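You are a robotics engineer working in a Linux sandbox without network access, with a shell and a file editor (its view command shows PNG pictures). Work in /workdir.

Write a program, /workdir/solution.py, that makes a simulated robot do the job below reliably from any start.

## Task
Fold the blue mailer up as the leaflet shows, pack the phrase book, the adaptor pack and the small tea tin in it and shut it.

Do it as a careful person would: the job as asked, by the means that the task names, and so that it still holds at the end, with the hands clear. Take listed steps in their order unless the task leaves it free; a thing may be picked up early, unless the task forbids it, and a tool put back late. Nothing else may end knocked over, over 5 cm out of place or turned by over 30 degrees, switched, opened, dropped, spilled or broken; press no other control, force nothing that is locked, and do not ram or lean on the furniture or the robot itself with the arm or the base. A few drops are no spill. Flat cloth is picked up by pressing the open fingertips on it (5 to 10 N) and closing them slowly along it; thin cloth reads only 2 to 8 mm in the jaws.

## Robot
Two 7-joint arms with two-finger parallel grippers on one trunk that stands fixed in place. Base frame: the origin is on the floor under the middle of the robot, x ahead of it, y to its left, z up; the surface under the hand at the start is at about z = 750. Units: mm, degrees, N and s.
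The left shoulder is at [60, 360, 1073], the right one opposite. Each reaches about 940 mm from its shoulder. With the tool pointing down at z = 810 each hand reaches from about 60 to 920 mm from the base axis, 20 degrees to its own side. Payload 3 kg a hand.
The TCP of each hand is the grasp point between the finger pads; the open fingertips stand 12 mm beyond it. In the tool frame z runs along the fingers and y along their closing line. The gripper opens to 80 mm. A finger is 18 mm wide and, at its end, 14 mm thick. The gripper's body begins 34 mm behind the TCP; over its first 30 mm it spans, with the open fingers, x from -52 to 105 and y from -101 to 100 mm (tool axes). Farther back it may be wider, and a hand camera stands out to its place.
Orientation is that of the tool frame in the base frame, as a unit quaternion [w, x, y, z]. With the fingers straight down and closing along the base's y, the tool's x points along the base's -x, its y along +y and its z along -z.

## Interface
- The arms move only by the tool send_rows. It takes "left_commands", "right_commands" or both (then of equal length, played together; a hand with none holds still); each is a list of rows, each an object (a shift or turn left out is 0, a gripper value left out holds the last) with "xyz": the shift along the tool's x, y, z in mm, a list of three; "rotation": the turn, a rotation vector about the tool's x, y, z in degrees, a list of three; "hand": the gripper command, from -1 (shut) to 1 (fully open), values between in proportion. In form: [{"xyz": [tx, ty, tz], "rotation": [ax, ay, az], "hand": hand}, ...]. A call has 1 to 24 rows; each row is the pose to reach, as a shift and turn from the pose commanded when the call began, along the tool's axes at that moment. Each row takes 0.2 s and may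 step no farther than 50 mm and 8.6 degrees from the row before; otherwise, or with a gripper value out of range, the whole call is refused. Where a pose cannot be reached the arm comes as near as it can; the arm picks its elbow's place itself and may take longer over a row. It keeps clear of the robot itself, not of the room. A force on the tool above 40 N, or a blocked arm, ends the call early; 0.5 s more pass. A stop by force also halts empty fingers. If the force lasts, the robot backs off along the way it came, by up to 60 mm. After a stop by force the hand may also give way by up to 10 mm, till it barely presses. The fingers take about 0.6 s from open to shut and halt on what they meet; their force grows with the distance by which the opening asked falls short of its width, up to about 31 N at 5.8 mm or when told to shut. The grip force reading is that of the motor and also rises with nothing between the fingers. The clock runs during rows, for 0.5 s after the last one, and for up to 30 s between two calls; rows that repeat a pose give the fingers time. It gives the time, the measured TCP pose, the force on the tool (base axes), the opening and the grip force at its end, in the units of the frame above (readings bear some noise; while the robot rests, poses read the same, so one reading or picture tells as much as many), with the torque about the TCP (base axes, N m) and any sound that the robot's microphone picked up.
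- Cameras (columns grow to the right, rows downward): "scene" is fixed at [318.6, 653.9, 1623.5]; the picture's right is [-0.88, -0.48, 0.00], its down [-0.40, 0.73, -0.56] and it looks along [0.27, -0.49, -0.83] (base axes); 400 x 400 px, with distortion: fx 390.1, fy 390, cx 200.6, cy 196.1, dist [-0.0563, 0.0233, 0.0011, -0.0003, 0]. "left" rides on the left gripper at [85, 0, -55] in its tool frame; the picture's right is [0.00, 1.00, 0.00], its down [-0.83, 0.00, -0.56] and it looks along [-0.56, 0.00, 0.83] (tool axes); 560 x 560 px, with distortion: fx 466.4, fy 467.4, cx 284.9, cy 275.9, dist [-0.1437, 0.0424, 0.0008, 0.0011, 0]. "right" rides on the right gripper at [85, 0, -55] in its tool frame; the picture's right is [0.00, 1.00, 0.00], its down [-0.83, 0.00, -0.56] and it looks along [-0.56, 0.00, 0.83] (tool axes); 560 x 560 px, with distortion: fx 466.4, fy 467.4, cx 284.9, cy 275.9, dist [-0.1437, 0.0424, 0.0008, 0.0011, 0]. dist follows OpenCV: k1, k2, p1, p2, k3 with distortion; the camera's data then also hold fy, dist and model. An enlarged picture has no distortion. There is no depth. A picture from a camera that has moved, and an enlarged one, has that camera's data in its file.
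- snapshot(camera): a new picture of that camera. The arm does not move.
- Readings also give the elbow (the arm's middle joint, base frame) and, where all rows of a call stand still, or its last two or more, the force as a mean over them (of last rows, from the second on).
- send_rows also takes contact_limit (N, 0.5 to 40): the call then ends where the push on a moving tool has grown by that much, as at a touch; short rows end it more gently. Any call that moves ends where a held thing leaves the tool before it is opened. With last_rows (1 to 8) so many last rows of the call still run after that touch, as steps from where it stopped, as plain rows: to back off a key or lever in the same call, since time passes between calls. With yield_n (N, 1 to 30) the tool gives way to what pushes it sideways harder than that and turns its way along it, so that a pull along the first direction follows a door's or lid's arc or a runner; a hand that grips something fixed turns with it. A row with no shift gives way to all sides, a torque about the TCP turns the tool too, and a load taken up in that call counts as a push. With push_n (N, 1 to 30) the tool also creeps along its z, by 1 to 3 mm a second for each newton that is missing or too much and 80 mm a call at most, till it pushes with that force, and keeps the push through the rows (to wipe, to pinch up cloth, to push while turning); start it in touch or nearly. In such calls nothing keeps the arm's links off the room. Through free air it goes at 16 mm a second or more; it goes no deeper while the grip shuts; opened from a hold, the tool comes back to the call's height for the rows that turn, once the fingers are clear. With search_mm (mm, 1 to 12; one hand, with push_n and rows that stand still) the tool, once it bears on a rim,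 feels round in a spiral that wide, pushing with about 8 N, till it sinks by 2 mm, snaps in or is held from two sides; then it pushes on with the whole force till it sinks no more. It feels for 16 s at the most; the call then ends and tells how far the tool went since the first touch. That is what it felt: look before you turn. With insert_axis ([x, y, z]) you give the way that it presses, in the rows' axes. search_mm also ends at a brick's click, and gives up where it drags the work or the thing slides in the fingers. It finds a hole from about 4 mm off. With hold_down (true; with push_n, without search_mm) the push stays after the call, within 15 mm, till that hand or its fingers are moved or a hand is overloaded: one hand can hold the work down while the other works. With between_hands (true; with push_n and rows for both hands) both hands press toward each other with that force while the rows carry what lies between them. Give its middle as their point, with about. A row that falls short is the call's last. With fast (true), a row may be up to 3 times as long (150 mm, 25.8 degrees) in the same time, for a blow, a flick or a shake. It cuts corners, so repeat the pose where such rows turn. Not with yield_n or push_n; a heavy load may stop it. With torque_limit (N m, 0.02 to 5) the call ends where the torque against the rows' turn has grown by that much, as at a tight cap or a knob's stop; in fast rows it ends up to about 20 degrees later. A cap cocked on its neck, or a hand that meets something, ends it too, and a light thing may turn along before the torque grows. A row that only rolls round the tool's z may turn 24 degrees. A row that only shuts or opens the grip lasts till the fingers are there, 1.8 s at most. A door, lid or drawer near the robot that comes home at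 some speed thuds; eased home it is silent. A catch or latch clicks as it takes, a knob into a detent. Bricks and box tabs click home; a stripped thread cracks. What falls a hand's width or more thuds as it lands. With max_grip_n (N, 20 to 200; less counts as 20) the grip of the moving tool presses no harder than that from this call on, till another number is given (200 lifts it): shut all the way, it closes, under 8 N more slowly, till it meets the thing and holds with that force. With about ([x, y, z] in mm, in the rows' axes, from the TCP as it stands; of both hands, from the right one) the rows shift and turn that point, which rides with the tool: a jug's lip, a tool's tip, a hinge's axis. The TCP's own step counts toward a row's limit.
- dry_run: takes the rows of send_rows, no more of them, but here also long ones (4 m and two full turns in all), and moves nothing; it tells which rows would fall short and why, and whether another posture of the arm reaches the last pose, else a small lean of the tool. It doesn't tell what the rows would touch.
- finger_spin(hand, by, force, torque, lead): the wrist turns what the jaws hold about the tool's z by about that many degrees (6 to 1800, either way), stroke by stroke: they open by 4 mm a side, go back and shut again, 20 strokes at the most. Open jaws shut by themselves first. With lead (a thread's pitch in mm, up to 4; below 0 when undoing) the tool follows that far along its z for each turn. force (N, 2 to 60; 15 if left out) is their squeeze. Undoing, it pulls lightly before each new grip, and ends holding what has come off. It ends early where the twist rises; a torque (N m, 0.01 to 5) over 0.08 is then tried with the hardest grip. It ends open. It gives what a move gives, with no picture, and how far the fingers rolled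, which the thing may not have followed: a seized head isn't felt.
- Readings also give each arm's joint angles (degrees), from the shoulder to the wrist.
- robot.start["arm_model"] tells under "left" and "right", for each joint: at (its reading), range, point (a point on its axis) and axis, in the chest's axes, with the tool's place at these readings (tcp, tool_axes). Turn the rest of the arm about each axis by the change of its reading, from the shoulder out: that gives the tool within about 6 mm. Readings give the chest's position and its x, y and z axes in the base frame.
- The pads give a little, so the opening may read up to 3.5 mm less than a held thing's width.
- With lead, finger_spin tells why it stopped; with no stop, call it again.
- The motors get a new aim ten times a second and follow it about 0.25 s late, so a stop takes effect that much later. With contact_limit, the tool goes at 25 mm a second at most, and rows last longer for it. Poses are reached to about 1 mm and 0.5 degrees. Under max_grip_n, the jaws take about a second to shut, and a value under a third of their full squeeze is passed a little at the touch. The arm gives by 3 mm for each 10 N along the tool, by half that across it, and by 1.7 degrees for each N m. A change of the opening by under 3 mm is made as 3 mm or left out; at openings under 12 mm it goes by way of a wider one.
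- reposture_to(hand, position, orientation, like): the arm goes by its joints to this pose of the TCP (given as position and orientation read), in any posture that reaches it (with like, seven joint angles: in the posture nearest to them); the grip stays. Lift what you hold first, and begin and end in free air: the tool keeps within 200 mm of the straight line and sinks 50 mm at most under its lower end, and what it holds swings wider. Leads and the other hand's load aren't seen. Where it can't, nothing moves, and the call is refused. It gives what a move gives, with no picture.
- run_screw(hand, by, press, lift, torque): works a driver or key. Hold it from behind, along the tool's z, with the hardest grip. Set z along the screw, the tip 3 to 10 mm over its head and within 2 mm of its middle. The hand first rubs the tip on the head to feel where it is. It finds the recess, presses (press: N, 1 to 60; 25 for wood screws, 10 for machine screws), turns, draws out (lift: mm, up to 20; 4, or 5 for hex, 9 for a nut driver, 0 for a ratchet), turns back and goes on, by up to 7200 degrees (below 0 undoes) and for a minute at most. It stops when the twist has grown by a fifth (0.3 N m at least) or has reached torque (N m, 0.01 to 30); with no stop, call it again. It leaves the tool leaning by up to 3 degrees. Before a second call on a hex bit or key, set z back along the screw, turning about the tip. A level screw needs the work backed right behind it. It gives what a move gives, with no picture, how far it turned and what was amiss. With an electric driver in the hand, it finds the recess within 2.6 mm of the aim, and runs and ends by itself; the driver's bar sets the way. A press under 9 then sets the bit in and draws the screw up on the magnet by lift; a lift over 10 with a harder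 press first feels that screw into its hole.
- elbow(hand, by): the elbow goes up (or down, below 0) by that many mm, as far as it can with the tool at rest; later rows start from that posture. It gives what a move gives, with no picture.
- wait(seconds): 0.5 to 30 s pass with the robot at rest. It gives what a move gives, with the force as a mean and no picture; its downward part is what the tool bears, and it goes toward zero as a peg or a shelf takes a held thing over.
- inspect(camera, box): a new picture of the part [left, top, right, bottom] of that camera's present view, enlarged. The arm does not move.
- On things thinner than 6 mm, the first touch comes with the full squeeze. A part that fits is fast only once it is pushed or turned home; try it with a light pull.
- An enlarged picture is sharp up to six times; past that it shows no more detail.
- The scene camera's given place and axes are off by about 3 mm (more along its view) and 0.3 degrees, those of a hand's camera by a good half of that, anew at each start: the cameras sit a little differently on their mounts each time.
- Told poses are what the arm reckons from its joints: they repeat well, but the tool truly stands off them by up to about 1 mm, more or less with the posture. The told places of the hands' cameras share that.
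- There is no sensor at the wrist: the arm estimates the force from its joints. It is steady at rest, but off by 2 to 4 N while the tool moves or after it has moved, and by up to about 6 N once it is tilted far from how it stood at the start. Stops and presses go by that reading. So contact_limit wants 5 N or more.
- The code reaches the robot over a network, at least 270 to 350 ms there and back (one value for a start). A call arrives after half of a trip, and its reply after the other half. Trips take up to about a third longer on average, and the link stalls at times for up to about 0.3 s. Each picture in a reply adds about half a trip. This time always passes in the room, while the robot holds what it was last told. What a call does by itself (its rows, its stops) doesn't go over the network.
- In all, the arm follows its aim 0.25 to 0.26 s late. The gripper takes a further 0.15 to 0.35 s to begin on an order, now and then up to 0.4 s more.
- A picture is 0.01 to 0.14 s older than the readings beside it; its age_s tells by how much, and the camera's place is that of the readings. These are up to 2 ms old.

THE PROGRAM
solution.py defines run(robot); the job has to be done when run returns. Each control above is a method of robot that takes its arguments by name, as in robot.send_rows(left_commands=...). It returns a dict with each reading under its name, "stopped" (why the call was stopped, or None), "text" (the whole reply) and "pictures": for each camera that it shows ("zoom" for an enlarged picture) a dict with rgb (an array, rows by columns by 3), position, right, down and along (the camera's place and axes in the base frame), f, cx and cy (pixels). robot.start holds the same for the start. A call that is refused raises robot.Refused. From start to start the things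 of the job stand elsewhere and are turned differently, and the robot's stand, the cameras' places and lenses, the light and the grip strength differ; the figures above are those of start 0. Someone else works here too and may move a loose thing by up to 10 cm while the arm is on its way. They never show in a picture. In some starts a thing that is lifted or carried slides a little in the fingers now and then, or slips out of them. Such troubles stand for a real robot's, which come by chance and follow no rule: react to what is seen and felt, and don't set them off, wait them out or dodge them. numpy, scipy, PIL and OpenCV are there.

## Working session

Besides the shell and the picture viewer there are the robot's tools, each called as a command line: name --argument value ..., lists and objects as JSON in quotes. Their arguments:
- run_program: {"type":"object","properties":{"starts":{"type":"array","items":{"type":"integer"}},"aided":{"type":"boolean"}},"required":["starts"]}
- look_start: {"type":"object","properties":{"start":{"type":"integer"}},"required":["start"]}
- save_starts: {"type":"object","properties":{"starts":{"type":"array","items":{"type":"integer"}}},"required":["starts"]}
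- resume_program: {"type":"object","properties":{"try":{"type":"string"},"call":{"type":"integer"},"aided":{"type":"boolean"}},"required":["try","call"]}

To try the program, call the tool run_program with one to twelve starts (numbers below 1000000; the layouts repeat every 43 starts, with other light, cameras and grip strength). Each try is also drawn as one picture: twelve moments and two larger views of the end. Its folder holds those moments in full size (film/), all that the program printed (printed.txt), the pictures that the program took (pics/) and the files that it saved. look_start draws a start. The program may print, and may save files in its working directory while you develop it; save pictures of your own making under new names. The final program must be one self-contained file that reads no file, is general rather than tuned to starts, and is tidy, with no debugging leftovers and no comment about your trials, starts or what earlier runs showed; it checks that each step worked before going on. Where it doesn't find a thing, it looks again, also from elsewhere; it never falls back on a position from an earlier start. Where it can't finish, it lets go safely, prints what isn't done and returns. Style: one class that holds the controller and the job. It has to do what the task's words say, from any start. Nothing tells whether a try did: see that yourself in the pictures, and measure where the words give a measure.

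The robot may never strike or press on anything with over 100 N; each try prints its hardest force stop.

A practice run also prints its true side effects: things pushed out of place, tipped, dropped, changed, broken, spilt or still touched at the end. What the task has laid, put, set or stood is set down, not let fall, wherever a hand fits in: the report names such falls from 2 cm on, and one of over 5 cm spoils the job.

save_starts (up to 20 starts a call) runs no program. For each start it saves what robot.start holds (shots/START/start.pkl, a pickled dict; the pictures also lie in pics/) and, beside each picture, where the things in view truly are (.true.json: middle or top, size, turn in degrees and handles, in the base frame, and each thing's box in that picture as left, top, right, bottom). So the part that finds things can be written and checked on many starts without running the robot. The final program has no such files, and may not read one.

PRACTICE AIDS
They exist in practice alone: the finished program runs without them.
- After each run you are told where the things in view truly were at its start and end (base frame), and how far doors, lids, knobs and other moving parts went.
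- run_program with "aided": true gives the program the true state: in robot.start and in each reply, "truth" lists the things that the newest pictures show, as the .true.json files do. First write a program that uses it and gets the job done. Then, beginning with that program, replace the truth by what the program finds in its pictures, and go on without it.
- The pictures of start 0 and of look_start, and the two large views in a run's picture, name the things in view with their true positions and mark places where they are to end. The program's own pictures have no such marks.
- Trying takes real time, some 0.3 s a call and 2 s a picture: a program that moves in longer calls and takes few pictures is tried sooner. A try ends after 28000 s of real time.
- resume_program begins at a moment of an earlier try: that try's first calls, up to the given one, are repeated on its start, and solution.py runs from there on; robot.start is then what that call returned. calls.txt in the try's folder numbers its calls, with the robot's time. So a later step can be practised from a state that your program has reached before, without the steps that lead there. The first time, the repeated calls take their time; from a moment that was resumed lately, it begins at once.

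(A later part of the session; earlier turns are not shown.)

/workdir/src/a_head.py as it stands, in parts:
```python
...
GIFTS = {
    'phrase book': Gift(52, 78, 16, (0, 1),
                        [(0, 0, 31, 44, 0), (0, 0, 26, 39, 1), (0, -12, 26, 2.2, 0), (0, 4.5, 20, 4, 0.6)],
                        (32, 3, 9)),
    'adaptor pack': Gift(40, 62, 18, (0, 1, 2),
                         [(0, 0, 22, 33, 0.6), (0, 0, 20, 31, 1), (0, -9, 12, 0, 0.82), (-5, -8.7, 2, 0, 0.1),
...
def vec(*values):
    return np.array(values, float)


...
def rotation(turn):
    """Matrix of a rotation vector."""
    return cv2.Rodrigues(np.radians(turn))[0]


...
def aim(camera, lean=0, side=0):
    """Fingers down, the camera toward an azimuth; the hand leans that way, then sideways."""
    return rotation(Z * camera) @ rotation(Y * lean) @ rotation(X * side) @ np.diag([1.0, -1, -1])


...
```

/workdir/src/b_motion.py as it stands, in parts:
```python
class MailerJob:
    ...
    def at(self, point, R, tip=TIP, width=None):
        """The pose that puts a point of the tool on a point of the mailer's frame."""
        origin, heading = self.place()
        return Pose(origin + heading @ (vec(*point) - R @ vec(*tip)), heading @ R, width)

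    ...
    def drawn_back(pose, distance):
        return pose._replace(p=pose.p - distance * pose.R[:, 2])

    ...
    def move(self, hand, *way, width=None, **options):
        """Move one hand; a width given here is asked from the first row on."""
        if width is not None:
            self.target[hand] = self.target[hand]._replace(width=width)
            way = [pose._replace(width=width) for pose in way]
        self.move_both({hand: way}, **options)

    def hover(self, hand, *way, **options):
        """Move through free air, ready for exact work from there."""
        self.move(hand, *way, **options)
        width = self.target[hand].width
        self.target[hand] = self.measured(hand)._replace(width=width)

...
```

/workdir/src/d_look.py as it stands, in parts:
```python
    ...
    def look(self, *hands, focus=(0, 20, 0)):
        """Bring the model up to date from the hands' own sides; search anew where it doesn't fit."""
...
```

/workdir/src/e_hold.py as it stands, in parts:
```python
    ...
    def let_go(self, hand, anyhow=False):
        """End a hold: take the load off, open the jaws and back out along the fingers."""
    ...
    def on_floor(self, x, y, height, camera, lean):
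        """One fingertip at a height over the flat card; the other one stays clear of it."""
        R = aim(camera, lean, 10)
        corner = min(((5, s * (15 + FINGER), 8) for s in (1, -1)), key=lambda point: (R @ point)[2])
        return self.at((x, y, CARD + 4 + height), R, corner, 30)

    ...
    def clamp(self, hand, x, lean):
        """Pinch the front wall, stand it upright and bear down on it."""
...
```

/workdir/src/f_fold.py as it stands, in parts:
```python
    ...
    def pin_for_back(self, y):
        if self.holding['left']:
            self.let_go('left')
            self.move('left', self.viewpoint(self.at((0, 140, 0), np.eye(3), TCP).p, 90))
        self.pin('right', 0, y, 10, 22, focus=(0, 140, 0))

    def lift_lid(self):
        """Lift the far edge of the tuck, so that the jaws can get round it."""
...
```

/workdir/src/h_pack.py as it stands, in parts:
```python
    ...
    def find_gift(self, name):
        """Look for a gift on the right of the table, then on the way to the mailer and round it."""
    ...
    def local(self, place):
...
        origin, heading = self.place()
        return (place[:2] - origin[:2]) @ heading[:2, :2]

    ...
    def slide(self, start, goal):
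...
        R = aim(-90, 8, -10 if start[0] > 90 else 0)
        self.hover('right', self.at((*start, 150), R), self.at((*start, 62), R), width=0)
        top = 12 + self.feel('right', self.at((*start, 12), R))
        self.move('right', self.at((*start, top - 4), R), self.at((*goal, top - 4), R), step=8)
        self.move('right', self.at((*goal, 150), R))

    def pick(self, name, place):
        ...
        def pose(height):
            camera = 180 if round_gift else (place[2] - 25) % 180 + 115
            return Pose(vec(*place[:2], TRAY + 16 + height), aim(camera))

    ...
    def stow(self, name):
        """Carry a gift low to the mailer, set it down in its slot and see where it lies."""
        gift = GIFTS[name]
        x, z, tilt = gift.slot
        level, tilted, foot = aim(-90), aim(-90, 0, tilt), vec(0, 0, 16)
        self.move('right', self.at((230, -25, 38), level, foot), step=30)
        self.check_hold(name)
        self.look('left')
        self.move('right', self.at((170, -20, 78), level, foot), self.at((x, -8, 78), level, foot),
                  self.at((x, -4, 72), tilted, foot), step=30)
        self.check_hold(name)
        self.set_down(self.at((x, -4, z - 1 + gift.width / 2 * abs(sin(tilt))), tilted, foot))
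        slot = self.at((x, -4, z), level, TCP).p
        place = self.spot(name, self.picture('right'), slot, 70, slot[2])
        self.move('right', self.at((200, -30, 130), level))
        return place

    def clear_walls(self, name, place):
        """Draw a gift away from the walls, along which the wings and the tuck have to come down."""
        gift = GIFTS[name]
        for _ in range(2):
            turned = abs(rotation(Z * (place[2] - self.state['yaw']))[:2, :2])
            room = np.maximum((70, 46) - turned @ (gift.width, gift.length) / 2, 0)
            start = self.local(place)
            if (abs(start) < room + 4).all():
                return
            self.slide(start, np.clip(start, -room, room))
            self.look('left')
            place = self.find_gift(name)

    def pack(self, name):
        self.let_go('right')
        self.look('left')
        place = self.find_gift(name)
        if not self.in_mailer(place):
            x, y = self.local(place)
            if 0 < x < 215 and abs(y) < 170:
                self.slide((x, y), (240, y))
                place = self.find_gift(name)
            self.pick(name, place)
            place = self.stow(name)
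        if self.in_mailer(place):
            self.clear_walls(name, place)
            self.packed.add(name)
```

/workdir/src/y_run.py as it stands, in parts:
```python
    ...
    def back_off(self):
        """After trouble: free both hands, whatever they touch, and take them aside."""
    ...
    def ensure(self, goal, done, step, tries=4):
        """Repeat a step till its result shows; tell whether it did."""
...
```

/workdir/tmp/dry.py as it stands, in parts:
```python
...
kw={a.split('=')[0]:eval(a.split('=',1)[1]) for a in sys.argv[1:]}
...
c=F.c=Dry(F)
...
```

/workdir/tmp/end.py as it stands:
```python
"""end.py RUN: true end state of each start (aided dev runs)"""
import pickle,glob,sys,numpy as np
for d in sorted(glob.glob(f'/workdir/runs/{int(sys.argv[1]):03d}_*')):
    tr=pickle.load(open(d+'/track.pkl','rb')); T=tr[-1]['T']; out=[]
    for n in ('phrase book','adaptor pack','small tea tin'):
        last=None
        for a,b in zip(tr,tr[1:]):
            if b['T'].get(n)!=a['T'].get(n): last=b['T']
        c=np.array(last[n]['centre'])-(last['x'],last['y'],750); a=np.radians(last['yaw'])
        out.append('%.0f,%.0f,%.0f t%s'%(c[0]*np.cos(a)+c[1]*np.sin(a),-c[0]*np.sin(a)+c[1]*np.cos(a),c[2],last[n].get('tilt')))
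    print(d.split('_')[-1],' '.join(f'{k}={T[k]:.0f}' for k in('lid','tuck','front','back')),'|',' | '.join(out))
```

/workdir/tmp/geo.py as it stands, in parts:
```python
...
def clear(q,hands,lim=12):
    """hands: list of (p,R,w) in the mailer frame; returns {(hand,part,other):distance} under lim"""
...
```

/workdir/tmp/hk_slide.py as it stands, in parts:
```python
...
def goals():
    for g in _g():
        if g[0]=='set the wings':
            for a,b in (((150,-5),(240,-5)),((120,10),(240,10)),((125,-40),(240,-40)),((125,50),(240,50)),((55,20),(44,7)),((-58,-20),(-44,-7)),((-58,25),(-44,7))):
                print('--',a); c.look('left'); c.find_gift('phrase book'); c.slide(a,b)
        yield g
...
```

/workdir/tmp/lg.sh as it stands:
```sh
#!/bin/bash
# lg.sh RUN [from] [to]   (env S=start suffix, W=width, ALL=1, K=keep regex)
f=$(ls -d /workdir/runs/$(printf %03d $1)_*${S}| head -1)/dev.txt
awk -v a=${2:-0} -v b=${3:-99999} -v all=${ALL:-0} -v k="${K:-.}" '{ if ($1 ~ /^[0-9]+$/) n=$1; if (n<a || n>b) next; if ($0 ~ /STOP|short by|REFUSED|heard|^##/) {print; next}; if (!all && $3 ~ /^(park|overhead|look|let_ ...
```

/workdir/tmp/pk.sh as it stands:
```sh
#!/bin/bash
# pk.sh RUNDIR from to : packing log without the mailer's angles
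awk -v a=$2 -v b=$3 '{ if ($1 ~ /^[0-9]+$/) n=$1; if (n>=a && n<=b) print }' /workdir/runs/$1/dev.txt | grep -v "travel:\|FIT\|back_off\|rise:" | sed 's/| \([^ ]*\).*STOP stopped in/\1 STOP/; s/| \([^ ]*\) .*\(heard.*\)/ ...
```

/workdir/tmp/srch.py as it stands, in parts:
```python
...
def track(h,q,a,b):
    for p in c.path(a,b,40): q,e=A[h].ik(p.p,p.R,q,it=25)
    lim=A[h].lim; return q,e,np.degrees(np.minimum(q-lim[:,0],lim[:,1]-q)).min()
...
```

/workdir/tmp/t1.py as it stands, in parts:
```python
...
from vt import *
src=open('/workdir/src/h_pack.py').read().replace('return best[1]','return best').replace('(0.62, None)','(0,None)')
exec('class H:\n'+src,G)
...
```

View /workdir/runs/094_start25/film.png

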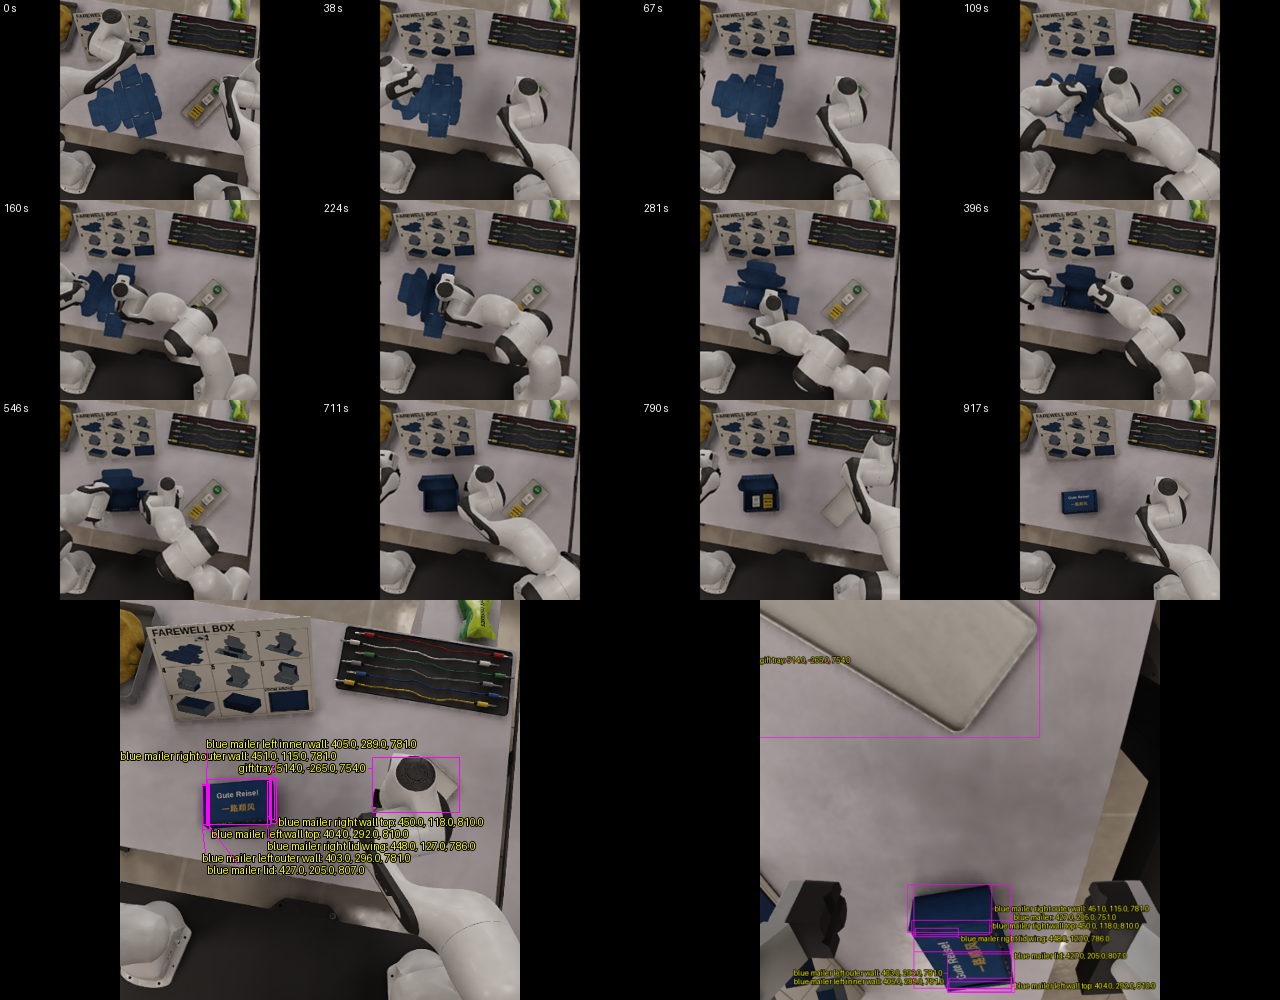

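```bash
cd /workdir; S=start25 W=150 tmp/lg.sh 94 192 196; S=start25 W=150 tmp/lg.sh 94 322 331;  S=start14 W=150 tmp/lg.sh 94 186 192; S=start8 W=150 K=FIT tmp/lg.sh 94 280 296; tmp/pk.sh 094_start9 322 345 | head -14
```

```text
192 405s lock_side:1006 L3 e-1,0,1 F-3,-1,4 w32.0 g4 rF-3,4,14 | -3,-2,2,1,1 lfe=94 lbe=90 low=90 lwt=98 liw=17 rbe=2 rlw=-8
193 408s lock_side:1007 L8 e3,1,5 F5,-1,11 w21.1 g24 rF-2,2,14 | -2,-1,0,1,0 fw=87 lfe=89 lbe=90 low=89 lwt=98 liw=62 rbe=3 rlw=-7
194 409s grip:309<lock_side:1008 L1 e2,1,6 F-2,-2,1 w17.9 g31 rF1,5,0 | -1,-1,1,1,0 fw=85 lfe=89 lbe=89 low=89 lwt=88 liw=77 rbe=2 rlw=-7 STOP row 1 (
196 412s grip:309<let_go:639 L1 e0,0,-2 F-2,-1,-1 w40.2 g0 | -1,-2,1,2,0 bw=90 lfe=90 lbe=90 low=90 lwt=79 liw=100 rbe=3 rlw=-7
322 664s roll_wing:1053 L3 e-1,0,0 F-2,-2,-2 w19.8 g0 rF0,3,5 | 0,0,1,0,0 fw=89 bw=90 llw=64 rlw=64
 FIT 325 l share 0.93 -0.4,-0.0,0.2 l=-17/-17 llw=66/64
## fold the tuck after call 325 15,-19,-24,143,3,56,-99 62,32,-4,120,40,19,-81
326 671s roll_tuck:1073 L4 e1,0,0 F-3,-1,-1 w50.1 g0 rF1,3,6 | 0,0,1,0,0 fw=89 bw=90 tf=-16 rlw=64
327 673s roll_tuck:1074 L5 e0,0,0 F-2,-1,0 w50.1 g0 rF1,3,5 | 0,0,1,0,0 fw=89 bw=90 l=-17 tf=-16 llw=64
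328 674s grip:309<pinch:314 L1 e0,0,0 F-2,-1,0 w2.2 g46 rF1,4,4 | 0,0,1,0,0 fw=89 bw=90 l=-16 tf=-15 llw=64
329 680s roll_tuck:1078 L24 e-2,-2,4 F-1,1,2 w2.2 g45 rF0,2,5 | 0,-1,0,0,0 fw=89 bw=89 l=-65 tf=120 llw=64 left hand: row 24 (row 24: the arm would me
331 683s grip:309<let_go:639 L1 e0,0,0 F-4,-1,1 w24.4 g1 rF0,3,5 | 0,-1,0,0,0 fw=89 bw=89 l=-57 tf=107 llw=64
186 415s hold_back_wall:737<lock_side:994 R8 e0,1,7 F3,-1,14 w2.8 g35 | -2,1,4,0,2 fw=85 bw=89 l=-22 tf=-14 rfe=-2 row=2 rlw=-9
 FIT 188 l share 0.50 7.4,1.6,0.4 fw=84/85 bw=87/89 l=-18/-22 lwt=18/21 rlw=0/-9
 FIT 188 l share 0.51 8.4,1.8,0.5 fw=84/85 bw=88/89 l=-18/-22 tf=-19/-14 lfe=87/90 lwt=16/21 rlw=0/-9
 FIT 188 l share 0.52 5.2,-0.6,1.1 fw=85/85 bw=84/89 l=-14/-22 lfe=93/90 rlw=0/-9
 FIT 188 l share 0.62 9.1,1.8,0.4 fw=84/85 bw=88/89 lfe=86/90 lwt=15/21 rlw=0/-9
189 421s raise_side:979<lock_side:1002 L14 e1,-1,0 F1,0,0 w0.0 g25 rF1,-1,14 | -9,-2,4,0,2 bw=90 lfe=90 lwt=21 rfe=-2 row=2 rlw=-9
190 423s raise_side:980<lock_side:1002 L6 e-2,0,0 F-2,0,0 w0.0 g25 rF0,0,14 | -10,-2,4,0,2 bw=90 lbe=89 low=-7 lwt=32 liw=6 rfe=-2 row=2 rlw=-9
191 426s raise_side:981<lock_side:1002 L13 e-1,0,0 F-1,0,0 w49.8 g0 rF0,0,13 | -9,-3,5,1,2 lfe=90 lbe=90 low=90 lwt=43 liw=8 row=2 rlw=-9
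192 428s raise_side:983<lock_side:1002 L6 e-1,0,0 F3,1,2 w62.0 g1 rF0,0,14 | -9,-3,4,1,2 lfe=90 lbe=90 low=89 lwt=80 liw=12 row=2 rlw=-9
 FIT 286 l share 0.50 -0.9,1.6,0.7
 FIT 286 l share 0.53 -0.7,1.4,0.6
 FIT 288 l share 0.60 -0.9,1.8,0.9
 FIT 288 l share 0.60 -0.9,1.7,0.8
 FIT 288 l share 0.64 -0.8,1.7,0.8
322 678s grip:309<pick:1241 R1 e0,0,-0 F-1,-1,2 w51.6 g21 -1,-2,0,-0,0
323 680s pick:1243<pack:1306 R3 e0,-1,-1 F-1,-1,0 w51.6 g21 -1,-2,0,-0,0
324 682s stow:1272<pack:1307 R13 e123,60,-2 F-1,-1,-1 w42.6 g0 -1,-2,0,-0,0 STOP row 6 the held thing left the tool
325 684s stow:1272<pack:1307 R8 e0,-0,-0 F-0,0,-1 w0 g13 -1,-2,0,-0,0
330 692s grip:309<let_go:639 R1 e0,0,0 F0,-1,1 w22 g0 -1,-2,0,-0,0
## pack the phrase book
 SPOT 342 phrase book [579, -176, 351] ([577, -177, 766], -5, 5)
343 720s pick:1231<pack:1306 R11 e-2,1,1 F-1,-3,1 w80 g0 -1,-2,0,-0,0
 SPOT 344 phrase book [580, -176, 356] ([577, -177, 766], -5, 5)
345 724s pick:1237<pack:1306 R2 e1,-0,-0 F-1,-0,-2 w73.9 g0 -1,-2,0,-0,0
```

```bash
cd /workdir; cat > tmp/hk_nudge.py <<'E'
def HOOK(j):
    j.troubled = False
    for goal in j.goals():
        j.ensure(*goal)
        if goal[0] == 'pack the adaptor pack':
            for name, to in (('adaptor pack', (-60, 18)), ('phrase book', (56, -13))):
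                j.look('left'); j.slide(j.local(j.find_gift(name)), to)
            j.packed.clear()
            for name in ('phrase book', 'adaptor pack'):
                j.ensure(name, lambda: name in j.packed, lambda: j.pack(name), 8)
    j.back_off()
E
python tmp/mk.py from=93_13:406 hook=tmp/hk_nudge.py
```

```text
resume 093_start13 call 406 pack the adaptor pack
```

resume_program --try "093_start13" --call 406 --aided true

```text
start 13: the program ran to its end; ended at 1156 s after 126 calls; force stops 0; side effects: none; picture: runs/095_start13/film.png
truly, at the start (base frame, mm): blue mailer middle [545.0, 197.0, 751.0], turned -113.0 degrees; phrase book middle [683.0, -274.0, 762.0], turned -134.0 degrees; blue mailer inside top [549.0, 195.0, 753.0], turned -113.0 degrees; adaptor pack middle [618.0, -203.0, 763.0], turned -141.0 degrees; small tea tin middle [563.0, -143.0, 762.0], turned -137.0 degrees; blue mailer front wall middle [466.0, 230.0, 751.0], turned to 0.0 degrees (shut 90.0, open 0.0); blue mailer left front ear middle [512.0, 335.0, 751.0], turned to -0.0 degrees (shut 90.0, open 0.0); blue mailer left outer wall middle [592.0, 310.0, 751.0], turned to -0.0 degrees (shut 90.0, open 0.0); blue mailer left wall top middle [605.0, 340.0, 751.0], turned to 0.0 degrees (shut 90.0, open 0.0); gift tray middle [630.0, -216.0, 754.0], turned -137.0 degrees; blue mailer back wall middle [624.0, 164.0, 751.0], turned to -0.0 degrees (shut 90.0, open 0.0); blue mailer left inner wall middle [617.0, 369.0, 751.0], turned to 0.0 degrees (shut 90.0, open 0.0); blue mailer left back ear middle [667.0, 270.0, 751.0], turned to 0.0 degrees (shut 90.0, open 0.0); blue mailer right front ear middle [423.0, 123.0, 751.0], turned to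 -0.0 degrees (shut 90.0, open 0.0); blue mailer right outer wall middle [498.0, 84.0, 751.0], turned to -0.0 degrees (shut 90.0, open 0.0); blue mailer right wall top middle [485.0, 54.0, 751.0], turned to 0.0 degrees (shut 90.0, open 0.0)
truly, at the end (base frame, mm): blue mailer middle [469.0, 206.0, 751.0], turned -79.0 degrees; gift tray middle [630.0, -216.0, 754.0], turned -137.0 degrees; blue mailer right wall top middle [485.0, 117.0, 810.0], turned to 89.0 degrees (shut 90.0, open 0.0); blue mailer left wall top middle [452.0, 294.0, 809.0], turned to 91.5 degrees (shut 90.0, open 0.0); blue mailer right outer wall middle [486.0, 114.0, 781.0], turned to 89.5 degrees (shut 90.0, open 0.0); blue mailer left outer wall middle [451.0, 298.0, 781.0], turned to 89.5 degrees (shut 90.0, open 0.0); blue mailer right inner wall middle [485.0, 121.0, 781.0], turned to 90.3 degrees (shut 90.0, open 0.0); blue mailer right lid wing middle [484.0, 127.0, 786.0], turned to 93.9 degrees (shut 90.0, open 0.0); blue mailer left inner wall middle [452.0, 291.0, 781.0], turned to 87.8 degrees (shut 90.0, open 0.0); blue mailer left lid wing middle [454.0, 286.0, 786.0], turned to 92.5 degrees (shut 90.0, open 0.0)
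truly, parts that move: blue mailer front wall turns from 90 (shut) to 0 (open) degrees: 0 at the start, 0 to 143.6 on the way, 89.3 at the end; blue mailer left front ear turns from 90 (shut) to 0 (open) degrees: -0 at the start, -15.2 to 141.7 on the way, 89.5 at the end; blue mailer left outer wall turns from 90 (shut) to 0 (open) degrees: -0 at the start, -0.1 to 90.4 on the way, 89.5 at the end; blue mailer left wall top turns from 90 (shut) to 0 (open) degrees: 0 at the start, 0 to 98.1 on the way, 91.5 at the end; blue mailer back wall turns from 90 (shut) to 0 (open) degrees: -0 at the start, -0 to 143.9 on the way, 90.9 at the end; blue mailer left inner wall turns from 90 (shut) to 0 (open) degrees: 0 at the start, -0.4 to 109.8 on the way, 87.8 at the end; blue mailer left back ear turns from 90 (shut) to 0 (open) degrees: 0 at the start, -17.3 to 142.9 on the way, 89.5 at the end; blue mailer right front ear turns from 90 (shut) to 0 (open) degrees: -0 at the start, -15.2 to 141.8 on the way, 89.5 at the end
calls 532 time 1156.0
```

```bash
cd /workdir; tmp/pk.sh 095_start13 406 510 | grep "SPOT\|slide\|##" | sed 's/<[a-z_A-Z]*:[0-9]*//; s/ g[0-9]* / /' | cut -c1-110; python tmp/end.py 95; S=start14 W=150 ALL=1 tmp/lg.sh 94 176 186 | cut -c1-140
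```

```text
 SPOT 410 adaptor pack None ([472, 49, 759], -82, 0)
 SPOT 412 adaptor pack [474, 49, 279] ([472, 49, 759], -82, 0)
413 883s slide:1217 R8 e-2,0,-0 F-1,-1,1 w0 -1,-1,0,0,0
414 886s feel:286 R10 e-0,-0,10 F2,-1,2 w0 -1,-1,0,0,0 STOP row 10 touch
415 889s slide:1219 R12 e-2,1,3 F-4,1,8 w0 -1,-1,0,0,0
416 891s slide:1220 R4 e-1,-1,-0 F-1,-2,-3 w0 -1,-1,0,0,0
 SPOT 418 adaptor pack None ([484, -36, 759], -83, 0)
 SPOT 420 adaptor pack [485, -35, 279] ([484, -36, 759], -83, 0)
 SPOT 422 adaptor pack [483, -37, 276] ([484, -36, 759], -83, 0)
 SPOT 434 adaptor pack [461, 235, 280] ([460, 236, 762], -81, 0)
 SPOT 439 adaptor pack None ([460, 236, 762], -81, 0)
 SPOT 441 adaptor pack [461, 236, 279] ([460, 236, 762], -81, 0)
442 949s slide:1217 R9 e-0,0,1 F-0,-1,1 w0 -1,0,0,-0,0
443 952s feel:286 R11 e-1,0,10 F0,-2,2 w0 -1,0,0,-0,0 STOP row 11 touch
444 954s slide:1219 R6 e1,-1,4 F3,-5,9 w0 -23,19,0,-0,0
445 955s slide:1220 R4 e2,-1,-0 F-1,-2,-0 w0 -23,19,0,-0,0
 SPOT 449 phrase book None ([484, 195, 761], -82, 0)
 SPOT 452 phrase book [485, 195, 279] ([484, 195, 761], -82, 0)
453 977s slide:1217 R8 e-0,1,1 F3,-0,1 w0 -0,0,0,-0,0
454 980s feel:286 R11 e-1,0,9 F2,-1,1 w0 -1,0,0,-0,0 STOP row 11 touch
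455 982s slide:1219 R5 e-0,1,4 F-2,1,7 w0 20,-9,0,-0,0
456 984s slide:1220 R4 e1,-0,-1 F-0,-1,-2 w0 20,-9,0,-0,0
 SPOT 460 phrase book None ([479, 173, 761], -82, 0)
 SPOT 463 phrase book [480, 172, 279] ([479, 173, 761], -82, 0)
 SPOT 467 adaptor pack None ([470, 240, 762], -81, 0)
 SPOT 470 adaptor pack [471, 239, 279] ([470, 240, 762], -81, 0)
## pack the small tea tin
 SPOT 474 small tea tin [564, -141, 0] ([563, -143, 762], -137, 0)
 SPOT 476 small tea tin [564, -143, 0] ([563, -143, 762], -137, 0)
 SPOT 488 small tea tin [480, 178, 0] ([477, 178, 777], -129, 0)
## set the wings
## shut the lid
start13 lid=92 tuck=88 front=89 back=91 | 35,-6,11 t0 | -34,-6,12 t0 | 28,-7,27 t0
176 396s wait:318<lift_edge:787 wait rF-2,0,10 | 1,-1,1,0,0 fw=88 lfe=90 lbe=89 lwt=21 rfe=-2 rbe=-7
177 399s lift_side:955 L6 e0,0,0 F2,1,0 w0.0 g27 rF-3,1,9 | 0,-1,1,0,0 fw=88 bw=69 lfe=90 lwt=21 rfe=-2 rbe=-7
178 402s travel:292<look:561 L12 e0,0,0 F2,1,0 w79.5 g0 rF-3,0,10 | 0,-1,1,0,0 fw=88 bw=69 l=-15 lfe=90 lbe=89 rfe=-2 rbe=-7
 FIT 179 l share 0.91 0.6,1.0,0.5 lwt=22/21 rbe=0/-7
## lock the left side after call 179 -8,-14,0,144,13,52,-107 38,36,20,122,38,3,-77
180 404s let_go:637<hold_back_wall:725 R2 e0,0,0 F-2,1,5 w3.0 g35 | -1,-1,1,0,0 fw=88 bw=69 l=-15 lfe=90 lbe=89 rfe=-2 rbe=-7
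181 405s grip:309<let_go:639 R1 e0,0,0 F-2,1,2 w25.0 g0 | -1,-1,0,0,0 fw=86 bw=69 l=-15 lfe=90 lbe=89 rfe=-2 rbe=-7
182 407s let_go:640<hold_back_wall:725 R4 e0,-1,0 F-2,2,2 w25.0 g0 | -1,-1,0,0,0 fw=86 bw=69 l=-15 lfe=90 rfe=-2 rbe=-7
183 409s hold_back_wall:733<lock_side:994 R6 e0,1,-1 F-2,1,2 w50.0 g0 | -1,-1,0,0,0 fw=86 bw=69 l=-15 tf=-14 rfe=-2 rbe=-7
184 411s hold_back_wall:735<lock_side:994 R6 e0,0,1 F-1,1,1 w20.0 g0 | -2,-2,5,0,4 fw=86 bw=69 l=-15 tf=-14 rfe=-2 rbe=-6
185 412s grip:309<pinch:314 R1 e0,1,2 F-1,1,5 w2.8 g36 | -3,4,3,0,2 fw=85 bw=75 l=-22 tf=-14 rfe=-2 row=2 rlw=-10
186 415s hold_back_wall:737<lock_side:994 R8 e0,1,7 F3,-1,14 w2.8 g35 | -2,1,4,0,2 fw=85 bw=89 l=-22 tf=-14 rfe=-2 row=2 rlw=-9
```

```bash
cd /workdir; for d in runs/094_*; do echo -n "${d##*_}: "; grep "hold_back_wall:73[57]" $d/dev.txt | head -2 | sed 's/.*| //; s/ \(fw\|tf\|lfe\|lbe\|lwt\|liw\|rfe\|row\|rbe\)=[-0-9]*//g' | tr '\n' '/'; grep -A3 "hold_back_wall:737" $d/dev.txt | grep FIT | head -1 | awk '{print $5,$6}'; done; python tmp/dry.py X=465 arm=25 lim=2 "only=('hold_back_wall',)" | head
```

```text
start11: -0,2,2,0,1 bw=70 l=-14/0,-3,2,2,1 bw=90 l=-22 rlw=-8/0.80 3.1,-0.9,-0.1
start12: 1,4,4,0,3 bw=70 l=-12/1,-2,2,1,1 bw=90 l=-22 rlw=-9/0.83 2.1,-1.0,0.6
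start13: -0,2,4,0,4 bw=71 l=-12/1,-2,2,1,1 bw=90 l=-21 rlw=-9/0.82 3.4,-1.2,0.6
start14: -2,-2,5,-0,4 bw=69 l=-15/-2,1,4,-0,2 bw=89 l=-22 rlw=-9/0.50 7.4,1.6,0.4
start25: 0,0,3,0,3 bw=70 l=-15/1,-1,2,1,1 bw=89 l=-22 rlw=-8/0.78 3.2,-0.4,0.3
start4: 0,1,3,0,2 bw=70 l=-14/1,-3,2,1,1 bw=89 l=-21 rlw=-9/0.89 2.1,0.0,0.5
start5: 1,1,3,1,2 bw=70 l=-14/1,-2,2,1,1 bw=89 l=-22 rlw=-8/0.89 2.8,0.6,0.6
start7: 1,2,5,1,5 bw=72 l=-8/3,-5,1,3,0 bw=89 l=-21 rlw=-8/0.91 0.5,-0.6,-0.5
start8: 1,2,4,1,4 bw=70 l=-9/3,-6,2,4,1 bw=90 l=-21 rlw=-8/0.87 2.8,0.5,-0.1
start9: 1,-1,5,0,5 bw=70 l=-10/2,-5,2,2,1 bw=89 l=-21 rlw=-8/0.88 2.0,1.3,0.1
hold_back_wall:735<lock_side:994 r.block/rlw:-10@5
hold_back_wall:736<lock_side:994 r.block/rlw:-10@0
hold_back_wall:737<lock_side:994 r.block/rlw:-7@0 r.tip-/rbe:-6@3 r.up-/rbe:-8@5
The mailer is folded, packed and shut.
time 782 calls 310
```

```bash
cd /workdir; cat > tmp/hk_slide.py <<'E'
_g=c.goals
def goals():
    for g in _g():
        if g[0]=='set the wings':
            for a,b in (((58,10),(44,7)),((35,-16),(35,-7)),((62,-20),(50,-15))):
                print('--',a); c.look('left'); c.find_gift('phrase book'); c.clamp('left',kw.get('cx',-65),kw.get('cl',28)); c.slide(a,b); c.let_go('left')
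        yield g
c.goals=goals
c.feel=lambda hand,pose:(c.move(hand,c.drawn_back(pose,11 if pose.width is None and c.holding['left'] else 5)),11 if c.holding['left'] else 5)[1]
E
for X in 450 560; do python tmp/dry.py X=$X arm=25 lim=0 "only=('slide',)" "hook='tmp/hk_slide.py'" cx=-72 cl=30; done
```

```text
-- (58, 10)
slide:1217<goals:6 ARM boss/body:4@11
slide:1219<goals:6 ARM body/body:17@2 l.block/o.body:14@2 l.body/o.body:16@2
slide:1220<goals:6 ARM body/body:21@0 ARM boss/body:-7@3
-- (35, -16)
slide:1217<goals:6 ARM body/body:17@15 ARM boss/body:-14@12 ARM boss/j7:21@14 l.block/o.body:-3@15 l.body/o.body:16@15
slide:1218<goals:6 ARM body/body:8@0 l.block/o.body:-8@0 l.body/o.body:7@0 l.mid+/o.body:6@0 l.tip+/o.body:10@0 l.up+/o.body:6@0
slide:1219<goals:6 ARM body/body:8@0 l.block/o.body:-8@0 l.body/o.body:7@0 l.mid+/o.body:4@0 l.tip+/o.body:7@0 l.up+/o.body:5@0
slide:1220<goals:6 ARM body/body:13@0 ARM boss/body:-14@3 ARM boss/l6:19@1 l.block/o.body:4@0 l.body/o.body:11@0
-- (62, -20)
slide:1217<goals:6 ARM boss/body:7@11 l.block/o.body:11@14
slide:1218<goals:6 l.block/o.body:11@0
slide:1219<goals:6 ARM body/body:23@2 l.block/o.body:-1@2
slide:1220<goals:6 ARM boss/body:-3@3 l.block/o.body:-1@0
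The mailer is folded, packed and shut.
time 848 calls 352
-- (58, 10)
slide:1217<goals:6 ARM boss/body:10@11
slide:1219<goals:6 ARM body/body:17@2 l.block/o.body:14@2 l.body/o.body:16@2
slide:1220<goals:6 ARM body/body:21@0 ARM boss/body:-0@3 ARM boss/j7:25@2 ARM boss/l6:21@1
-- (35, -16)
slide:1217<goals:6 ARM boss/body:-13@12 ARM boss/l6:10@15 l.block/o.body:-3@15 l.body/o.body:16@15
slide:1218<goals:6 ARM body/body:8@0 l.block/o.body:-8@0 l.body/o.body:7@0 l.mid+/o.body:6@0 l.tip+/o.body:10@0 l.up+/o.body:6@0
slide:1219<goals:6 ARM body/body:8@0 l.block/o.body:-8@0 l.body/o.body:7@0 l.mid+/o.body:4@0 l.tip+/o.body:7@0 l.up+/o.body:5@0
slide:1220<goals:6 ARM boss/body:-11@3 ARM boss/j7:13@2 ARM boss/l6:11@1 l.block/o.body:4@0 l.body/o.body:11@0
-- (62, -20)
slide:1217<goals:6 ARM boss/body:4@11 l.block/o.body:11@14
slide:1218<goals:6 l.block/o.body:11@0
slide:1219<goals:6 ARM body/body:23@2 l.block/o.body:-1@2
slide:1220<goals:6 ARM boss/body:-4@3 l.block/o.body:-1@0
The mailer is folded, packed and shut.
time 845 calls 351
```

```bash
cd /workdir; python - <<'E'
p='/workdir/src/h_pack.py'; s=open(p).read()
a=s.index("    def clear_walls("); b=s.index("    def pack(self, name):")
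s=s[:a]+'''    def hold_rim(self):
        """Bear down on the left side wall, with the hand leaning out of the other one's way."""
        def pose(x, z):
            return self.at((x, -10, z), aim(180, 45), (5, 0, 8), 0)

        self.hover('left', pose(-160, 140), pose(-90, 75))
        self.holding['left'] = 'rim'
        self.move('left', pose(-90, 58), step=2)

    def clear_walls(self, name, place):
        """Draw a gift that has fallen against a wall away from it: the wings and the tuck come down there."""
        gift = GIFTS[name]
        for _ in range(2):
            turned = abs(rotation(Z * (place[2] - self.state['yaw']))[:2, :2])
            room = np.maximum((70, 47) - turned @ (gift.width, gift.length) / 2, 0)
            middle = self.local(place)
            if middle[0] < 20 or (abs(middle) < room + 5).all():
                return
            start = vec(np.clip(middle[0], 38, 57), middle[1])
            self.hold_rim()
            self.slide(start, start + np.clip(middle, -room, room) - middle)
            self.look('left')
            place = self.find_gift(name)

'''+s[b:]
s=s.replace("""        self.hover('right', self.at((*start, 150), R), self.at((*start, 62), R), width=0)
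""","""        self.hover('right', self.at((200, -30, 130), R), self.at((*start, 100), R), self.at((*start, 62), R), width=0)
""").replace("""        self.move('right', self.at((*goal, 150), R))
""","""        self.move('right', self.at((*goal, 100), R), self.at((200, -30, 130), R))
""")
s=s.replace("""            self.look('left')
            place = self.find_gift(name)

    def pack""","""            self.let_go('left')
            self.look('left')
            place = self.find_gift(name)

    def pack""")
open(p,'w').write(s)
E
sed -i "s/c.clamp('left',kw.get('cx',-65),kw.get('cl',28))/c.hold_rim()/; s/(((58,10),(44,7)),((35,-16),(35,-7)),((62,-20),(50,-15)))/(((57,10),(42,7)),((38,-16),(38,-7)),((57,-20),(42,-15)))/" tmp/hk_slide.py
for X in 450 560; do python tmp/dry.py X=$X arm=25 lim=0 "only=('slide','hold_rim')" "hook='tmp/hk_slide.py'"; done
cat > tmp/hk_nudge.py <<'E'
def HOOK(j):
    j.troubled = False; j.look('left')
    for to in ((57, -6), (38, -16)):
        start = j.local(j.find_gift('phrase book')); j.hold_rim(); j.slide(start, to); j.let_go('left'); j.look('left')
        j.clear_walls('phrase book', j.find_gift('phrase book'))
E
python tmp/mk.py from=93_13:406 hook=tmp/hk_nudge.py
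```

```text
-- (57, 10)
hold_rim:1289<goals:6 l.body/llw:-1@7
hold_rim:1291<goals:6 l.body/llw:-1@0 l.tip+/lwt:-7@8 l.tip-/lwt:-7@8
slide:1219<goals:6 ARM fing/body:20@2
-- (38, -16)
hold_rim:1289<goals:6 l.body/llw:-1@7
hold_rim:1291<goals:6 l.body/llw:-1@0 l.tip+/lwt:-7@8 l.tip-/lwt:-7@8
slide:1218<goals:6 ARM fing/body:21@0 l.tip+/o.body:15@0 l.tip-/o.body:15@0
slide:1219<goals:6 ARM fing/body:17@2 l.tip+/o.body:14@1 l.tip-/o.body:14@1
-- (57, -20)
hold_rim:1289<goals:6 l.body/llw:-1@7
hold_rim:1291<goals:6 l.body/llw:-1@0 l.tip+/lwt:-7@8 l.tip-/lwt:-7@8
slide:1219<goals:6 ARM fing/body:22@2
The mailer is folded, packed and shut.
time 843 calls 343
-- (57, 10)
hold_rim:1289<goals:6 l.body/llw:-1@7
hold_rim:1291<goals:6 l.body/llw:-1@0 l.tip+/lwt:-7@8 l.tip-/lwt:-7@8
slide:1219<goals:6 ARM fing/body:20@2
-- (38, -16)
hold_rim:1289<goals:6 l.body/llw:-1@7
hold_rim:1291<goals:6 l.body/llw:-1@0 l.tip+/lwt:-7@8 l.tip-/lwt:-7@8
slide:1218<goals:6 ARM fing/body:21@0 l.tip+/o.body:15@0 l.tip-/o.body:15@0
slide:1219<goals:6 ARM fing/body:17@2 l.tip+/o.body:14@1 l.tip-/o.body:14@1
-- (57, -20)
hold_rim:1289<goals:6 l.body/llw:-1@7
hold_rim:1291<goals:6 l.body/llw:-1@0 l.tip+/lwt:-7@8 l.tip-/lwt:-7@8
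slide:1219<goals:6 ARM fing/body:22@2
The mailer is folded, packed and shut.
time 839 calls 342
resume 093_start13 call 406 pack the adaptor pack
```

```bash
cd /workdir; python - <<'E'
p='/workdir/src/h_pack.py'; s=open(p).read()
a=s.index("        def pose(x, z):\n            return self.at((x, -10"); b=s.index("    def clear_walls(")
s=s[:a]+'''        self.hover('left', self.on_floor(-160, -5, 140, 180, 45), self.on_floor(-90, -5, 68, 180, 45))
        self.holding['left'] = 'rim'
        self.move('left', self.on_floor(-90, -5, 51, 180, 45), step=2)

'''+s[b:]
open(p,'w').write(s)
E
python tmp/dry.py X=450 arm=25 lim=0 "only=('slide','hold_rim')" "hook='tmp/hk_slide.py'" | head -8; python tmp/mk.py from=93_13:406 hook=tmp/hk_nudge.py
```

```text
-- (57, 10)
hold_rim:1286<goals:6 l.body/llw:-4@7
hold_rim:1288<goals:6 l.body/llw:-4@0 l.tip+/lwt:-6@8
-- (38, -16)
hold_rim:1286<goals:6 l.body/llw:-4@7
hold_rim:1288<goals:6 l.body/llw:-4@0 l.tip+/lwt:-6@8
slide:1218<goals:6 ARM fing/body:20@0 l.tip+/o.body:16@0
slide:1219<goals:6 ARM fing/body:18@0 l.tip+/o.body:14@2
resume 093_start13 call 406 pack the adaptor pack
```

resume_program --try "093_start13" --call 406 --aided true

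```text
start 13: the program ran to its end; ended at 1029 s after 71 calls; force stops 0; side effects: none; picture: runs/096_start13/film.png
truly, at the start (base frame, mm): blue mailer middle [545.0, 197.0, 751.0], turned -113.0 degrees; phrase book middle [683.0, -274.0, 762.0], turned -134.0 degrees; blue mailer inside top [549.0, 195.0, 753.0], turned -113.0 degrees; adaptor pack middle [618.0, -203.0, 763.0], turned -141.0 degrees; small tea tin middle [563.0, -143.0, 762.0], turned -137.0 degrees; blue mailer front wall middle [466.0, 230.0, 751.0], turned to 0.0 degrees (shut 90.0, open 0.0); blue mailer left front ear middle [512.0, 335.0, 751.0], turned to -0.0 degrees (shut 90.0, open 0.0); blue mailer left outer wall middle [592.0, 310.0, 751.0], turned to -0.0 degrees (shut 90.0, open 0.0); blue mailer left wall top middle [605.0, 340.0, 751.0], turned to 0.0 degrees (shut 90.0, open 0.0); gift tray middle [630.0, -216.0, 754.0], turned -137.0 degrees; blue mailer back wall middle [624.0, 164.0, 751.0], turned to -0.0 degrees (shut 90.0, open 0.0); blue mailer left inner wall middle [617.0, 369.0, 751.0], turned to 0.0 degrees (shut 90.0, open 0.0); blue mailer left back ear middle [667.0, 270.0, 751.0], turned to 0.0 degrees (shut 90.0, open 0.0); blue mailer right front ear middle [423.0, 123.0, 751.0], turned to -0.0 degrees (shut 90.0, open 0.0); blue mailer right outer wall middle [498.0, 84.0, 751.0], turned to -0.0 degrees (shut 90.0, open 0.0); blue mailer right wall top middle [485.0, 54.0, 751.0], turned to 0.0 degrees (shut 90.0, open 0.0)
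truly, at the end (base frame, mm): blue mailer middle [470.0, 200.0, 751.0], turned -85.0 degrees; phrase book middle [466.0, 162.0, 761.0], turned -85.0 degrees; blue mailer inside top [474.0, 200.0, 753.0], turned -85.0 degrees; adaptor pack middle [472.0, 49.0, 759.0], turned -82.0 degrees; small tea tin middle [563.0, -143.0, 762.0], turned -137.0 degrees; blue mailer left lid wing middle [529.0, 297.0, 868.0], turned to 63.8 degrees (shut 90.0, open 0.0); blue mailer tuck flap middle [562.0, 208.0, 924.0], turned to 71.5 degrees (shut 90.0, open 0.0); blue mailer left wall top middle [463.0, 290.0, 809.0], turned to 91.5 degrees (shut 90.0, open 0.0); blue mailer right lid wing middle [544.0, 115.0, 868.0], turned to 64.2 degrees (shut 90.0, open 0.0); blue mailer lid middle [553.0, 207.0, 858.0], turned to -29.6 degrees (shut 90.0, open 0.0); blue mailer left outer wall middle [463.0, 293.0, 781.0], turned to 89.5 degrees (shut 90.0, open 0.0); blue mailer left inner wall middle [463.0, 286.0, 781.0], turned to 87.8 degrees (shut 90.0, open 0.0); blue mailer left front ear middle [431.0, 287.0, 779.0], turned to 89.5 degrees (shut 90.0, open 0.0); blue mailer right wall top middle [478.0, 110.0, 810.0], turned to 89.0 degrees (shut 90.0, open 0.0); blue mailer back wall middle [526.0, 205.0, 781.0], turned to 90.5 degrees (shut 90.0, open 0.0); blue mailer right outer wall middle [478.0, 107.0, 781.0], turned to 89.5 degrees (shut 90.0, open 0.0)
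truly, parts that move: blue mailer front wall turns from 90 (shut) to 0 (open) degrees: 0 at the start, 0 to 89.5 on the way, 89.5 at the end; blue mailer left front ear turns from 90 (shut) to 0 (open) degrees: -0 at the start, -0 to 89.5 on the way, 89.5 at the end; blue mailer left outer wall turns from 90 (shut) to 0 (open) degrees: -0 at the start, -0 to 89.6 on the way, 89.5 at the end; blue mailer left wall top turns from 90 (shut) to 0 (open) degrees: 0 at the start, 0 to 91.5 on the way, 91.5 at the end; blue mailer back wall turns from 90 (shut) to 0 (open) degrees: -0 at the start, -0 to 90.6 on the way, 90.5 at the end; blue mailer left inner wall turns from 90 (shut) to 0 (open) degrees: 0 at the start, 0 to 87.8 on the way, 87.8 at the end; blue mailer left back ear turns from 90 (shut) to 0 (open) degrees: 0 at the start, 0 to 89.5 on the way, 89.5 at the end; blue mailer right front ear turns from 90 (shut) to 0 (open) degrees: -0 at the start, -0 to 89.5 on the way, 89.5 at the end
calls 477 time 1027.9
```

```bash
cd /workdir; tmp/pk.sh 096_start13 406 520 | grep "SPOT\|slide\|hold_rim\|##" | grep -v None | sed 's/<[a-z_A-Z]*:[0-9]*//; s/ g[0-9]* / /' | cut -c1-110
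```

```text
 SPOT 412 phrase book [469, 172, 279] ([469, 172, 761], -82, 0)
413 883s hold_rim:1286 L8 e-1,0,-1 F-4,-3,0 w30.4 1,0,1,-1,0
414 885s hold_rim:1288 L8 e-1,1,6 F-2,-6,21 w29 1,0,0,-1,0
415 889s slide:1217 R12 e-1,-1,0 F3,-2,0 w0 1,0,0,-1,0
416 892s feel:286 R11 e-1,-0,8 F-1,-1,2 w0 1,0,0,-1,0 STOP row 11 touch
417 894s slide:1219 R5 e-2,1,4 F-6,-0,7 w0 1,0,0,-1,0
418 896s slide:1220 R7 e-0,1,0 F-0,-1,-2 w0 1,0,0,-1,0
 SPOT 427 phrase book [471, 146, 279] ([470, 146, 761], -83, 0)
428 917s hold_rim:1286 L8 e1,-0,-0 F-3,-1,0 w29.7 1,0,1,-0,0
429 920s hold_rim:1288 L9 e0,3,6 F-2,-2,20 w29.4 1,0,0,-1,0
430 923s slide:1217 R11 e-0,-1,-0 F0,1,1 w0 1,0,0,-1,0
431 926s feel:286 R10 e0,1,9 F0,-0,-0 w0 1,0,0,-1,0 STOP row 10 touch
432 927s slide:1219 R3 e1,1,4 F5,-0,7 w0 1,0,0,-1,0
433 930s slide:1220 R8 e0,-1,-1 F-2,0,0 w0 1,0,0,-1,0
 SPOT 442 phrase book [469, 158, 279] ([469, 158, 761], -84, 0)
 SPOT 447 phrase book [469, 158, 279] ([469, 158, 761], -84, 0)
448 965s hold_rim:1286 L8 e0,-0,-2 F-4,-3,2 w30 1,-0,1,-1,0
449 967s hold_rim:1288 L8 e0,2,6 F-2,-3,19 w29.7 1,-0,0,-1,0
450 970s slide:1217 R12 e-1,-1,0 F0,-2,1 w0 1,-0,0,-1,0
451 974s feel:286 R11 e-0,-1,8 F-0,-0,1 w0 2,1,0,-1,0 STOP row 11 touch
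452 975s slide:1219 R3 e1,2,4 F4,2,6 w0 2,1,0,-1,0
453 978s slide:1220 R8 e2,0,-1 F-1,-2,-1 w0 2,1,0,-1,0
 SPOT 462 phrase book [461, 160, 279] ([460, 160, 761], -84, 0)
463 999s hold_rim:1286 L8 e1,-1,-0 F-3,-3,1 w30.4 2,0,0,-1,0
464 1002s hold_rim:1288 L9 e0,0,6 F-2,-7,22 w29 2,0,0,-1,0
465 1005s slide:1217 R12 e-1,-1,1 F-1,0,2 w0 2,0,1,-1,0
466 1009s feel:286 R11 e0,1,8 F-1,1,0 w0 2,0,0,-1,0 STOP row 11 touch
467 1010s slide:1219 R2 e-1,0,4 F0,-5,7 w0 2,0,0,-1,0
468 1012s slide:1220 R8 e0,-0,-0 F-1,1,0 w0 2,1,0,-1,0
 SPOT 477 phrase book [467, 162, 279] ([466, 162, 761], -85, 0)
```

```bash
cd /workdir
ls runs | tail -3; sed -n 36,75p src/h_pack.py; sed -n '/def hold_rim/,$p' src/h_pack.py
```

```text
094_start9
095_start13
096_start13
            if place is not None:
                return place
        raise RuntimeError(f'the {name} is not in sight')

    def local(self, place):
        """A place on the table in the mailer's frame."""
        origin, heading = self.place()
        return (place[:2] - origin[:2]) @ heading[:2, :2]

    def in_mailer(self, place):
        return place is not None and (abs(self.local(place)) < (80, 50)).all()

    def slide(self, start, goal):
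        """Press on a gift with the shut fingertips and draw it to another point of the mailer's frame."""
        R = aim(-90, 8, -10 if start[0] > 90 else 0)
        self.hover('right', self.at((200, -30, 130), R), self.at((*start, 100), R), self.at((*start, 62), R), width=0)
        top = 12 + self.feel('right', self.at((*start, 12), R))
        self.move('right', self.at((*start, top - 4), R), self.at((*goal, top - 4), R), step=8)
        self.move('right', self.at((*goal, 100), R), self.at((200, -30, 130), R))

    def pick(self, name, place):
        """Take a gift across its width, after a last look from just above it."""
        gift, round_gift = GIFTS[name], not GIFTS[name].pattern[0][3]

        def pose(height):
            camera = 180 if round_gift else (place[2] - 25) % 180 + 115
            return Pose(vec(*place[:2], TRAY + 16 + height), aim(camera))

        for _ in range(4):
            self.hover('right', pose(100), width=80)
            last, place = place, self.spot(name, self.picture('right'), place, 100, TRAY)
            if place is None:
                raise RuntimeError(f'the {name} is no longer there')
            if np.linalg.norm((place - last)[:2]) < 20:
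                break
        self.hover('right', pose(28), width=gift.width + 22)
        if self.feel('right', pose(0)) > 6:
            raise RuntimeError(f'the fingers came down on something at the {name}')
        self.taken_at = pose(0)
        self.grip('right', 0, force=20)
    def hold_rim(self):
        """Bear down on the left side wall, with the hand leaning out of the other one's way."""
        self.hover('left', self.on_floor(-160, -5, 140, 180, 45), self.on_floor(-90, -5, 68, 180, 45))
        self.holding['left'] = 'rim'
        self.move('left', self.on_floor(-90, -5, 51, 180, 45), step=2)

    def clear_walls(self, name, place):
        """Draw a gift that has fallen against a wall away from it: the wings and the tuck come down there."""
        gift = GIFTS[name]
        for _ in range(2):
            turned = abs(rotation(Z * (place[2] - self.state['yaw']))[:2, :2])
            room = np.maximum((70, 47) - turned @ (gift.width, gift.length) / 2, 0)
            middle = self.local(place)
            if middle[0] < 20 or (abs(middle) < room + 5).all():
                return
            start = vec(np.clip(middle[0], 38, 57), middle[1])
            self.hold_rim()
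            self.slide(start, start + np.clip(middle, -room, room) - middle)
            self.let_go('left')
            self.look('left')
            place = self.find_gift(name)

    def pack(self, name):
        self.let_go('right')
        self.look('left')
        place = self.find_gift(name)
        if not self.in_mailer(place):
            x, y = self.local(place)
            if 0 < x < 215 and abs(y) < 170:
                self.slide((x, y), (240, y))
                place = self.find_gift(name)
            self.pick(name, place)
            place = self.stow(name)
        if self.in_mailer(place):
            self.clear_walls(name, place)
            self.packed.add(name)
```

```bash
cd /workdir; python - <<'E'
import pickle,glob,numpy as np
for d in sorted(glob.glob('runs/09[1-4]_*')):
    tr=pickle.load(open(d+'/track.pkl','rb')); out=[]
    for a,b in zip(tr,tr[1:]):
        if 'x' in a['T'] and 'bring' not in (b['goal'] or '') and 'turn the' not in (b['goal'] or ''):
            j=np.hypot(a['T']['x']-b['T']['x'],a['T']['y']-b['T']['y'])
            if j>22: out.append(f"{b['n']}:{b['goal']}:{j:.0f}")
    w=max((np.hypot(t['T']['x']-t['state']['x'],t['T']['y']-t['state']['y']),t['n']) for t in tr if t['state']['x'] and t['goal'] and 'bring' not in t['goal'] and 'turn the' not in t['goal'])
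    if out or w[0]>16: print(d[5:],out,'%.0f@%d'%w)
E
python tmp/mk.py final; python -m pyflakes solution.py 2>&1 | head; awk 'length>120' solution.py | wc -l; wc solution.py
```

```text
python3.13: No module named pyflakes
0
 1407  8426 70896 solution.py
```

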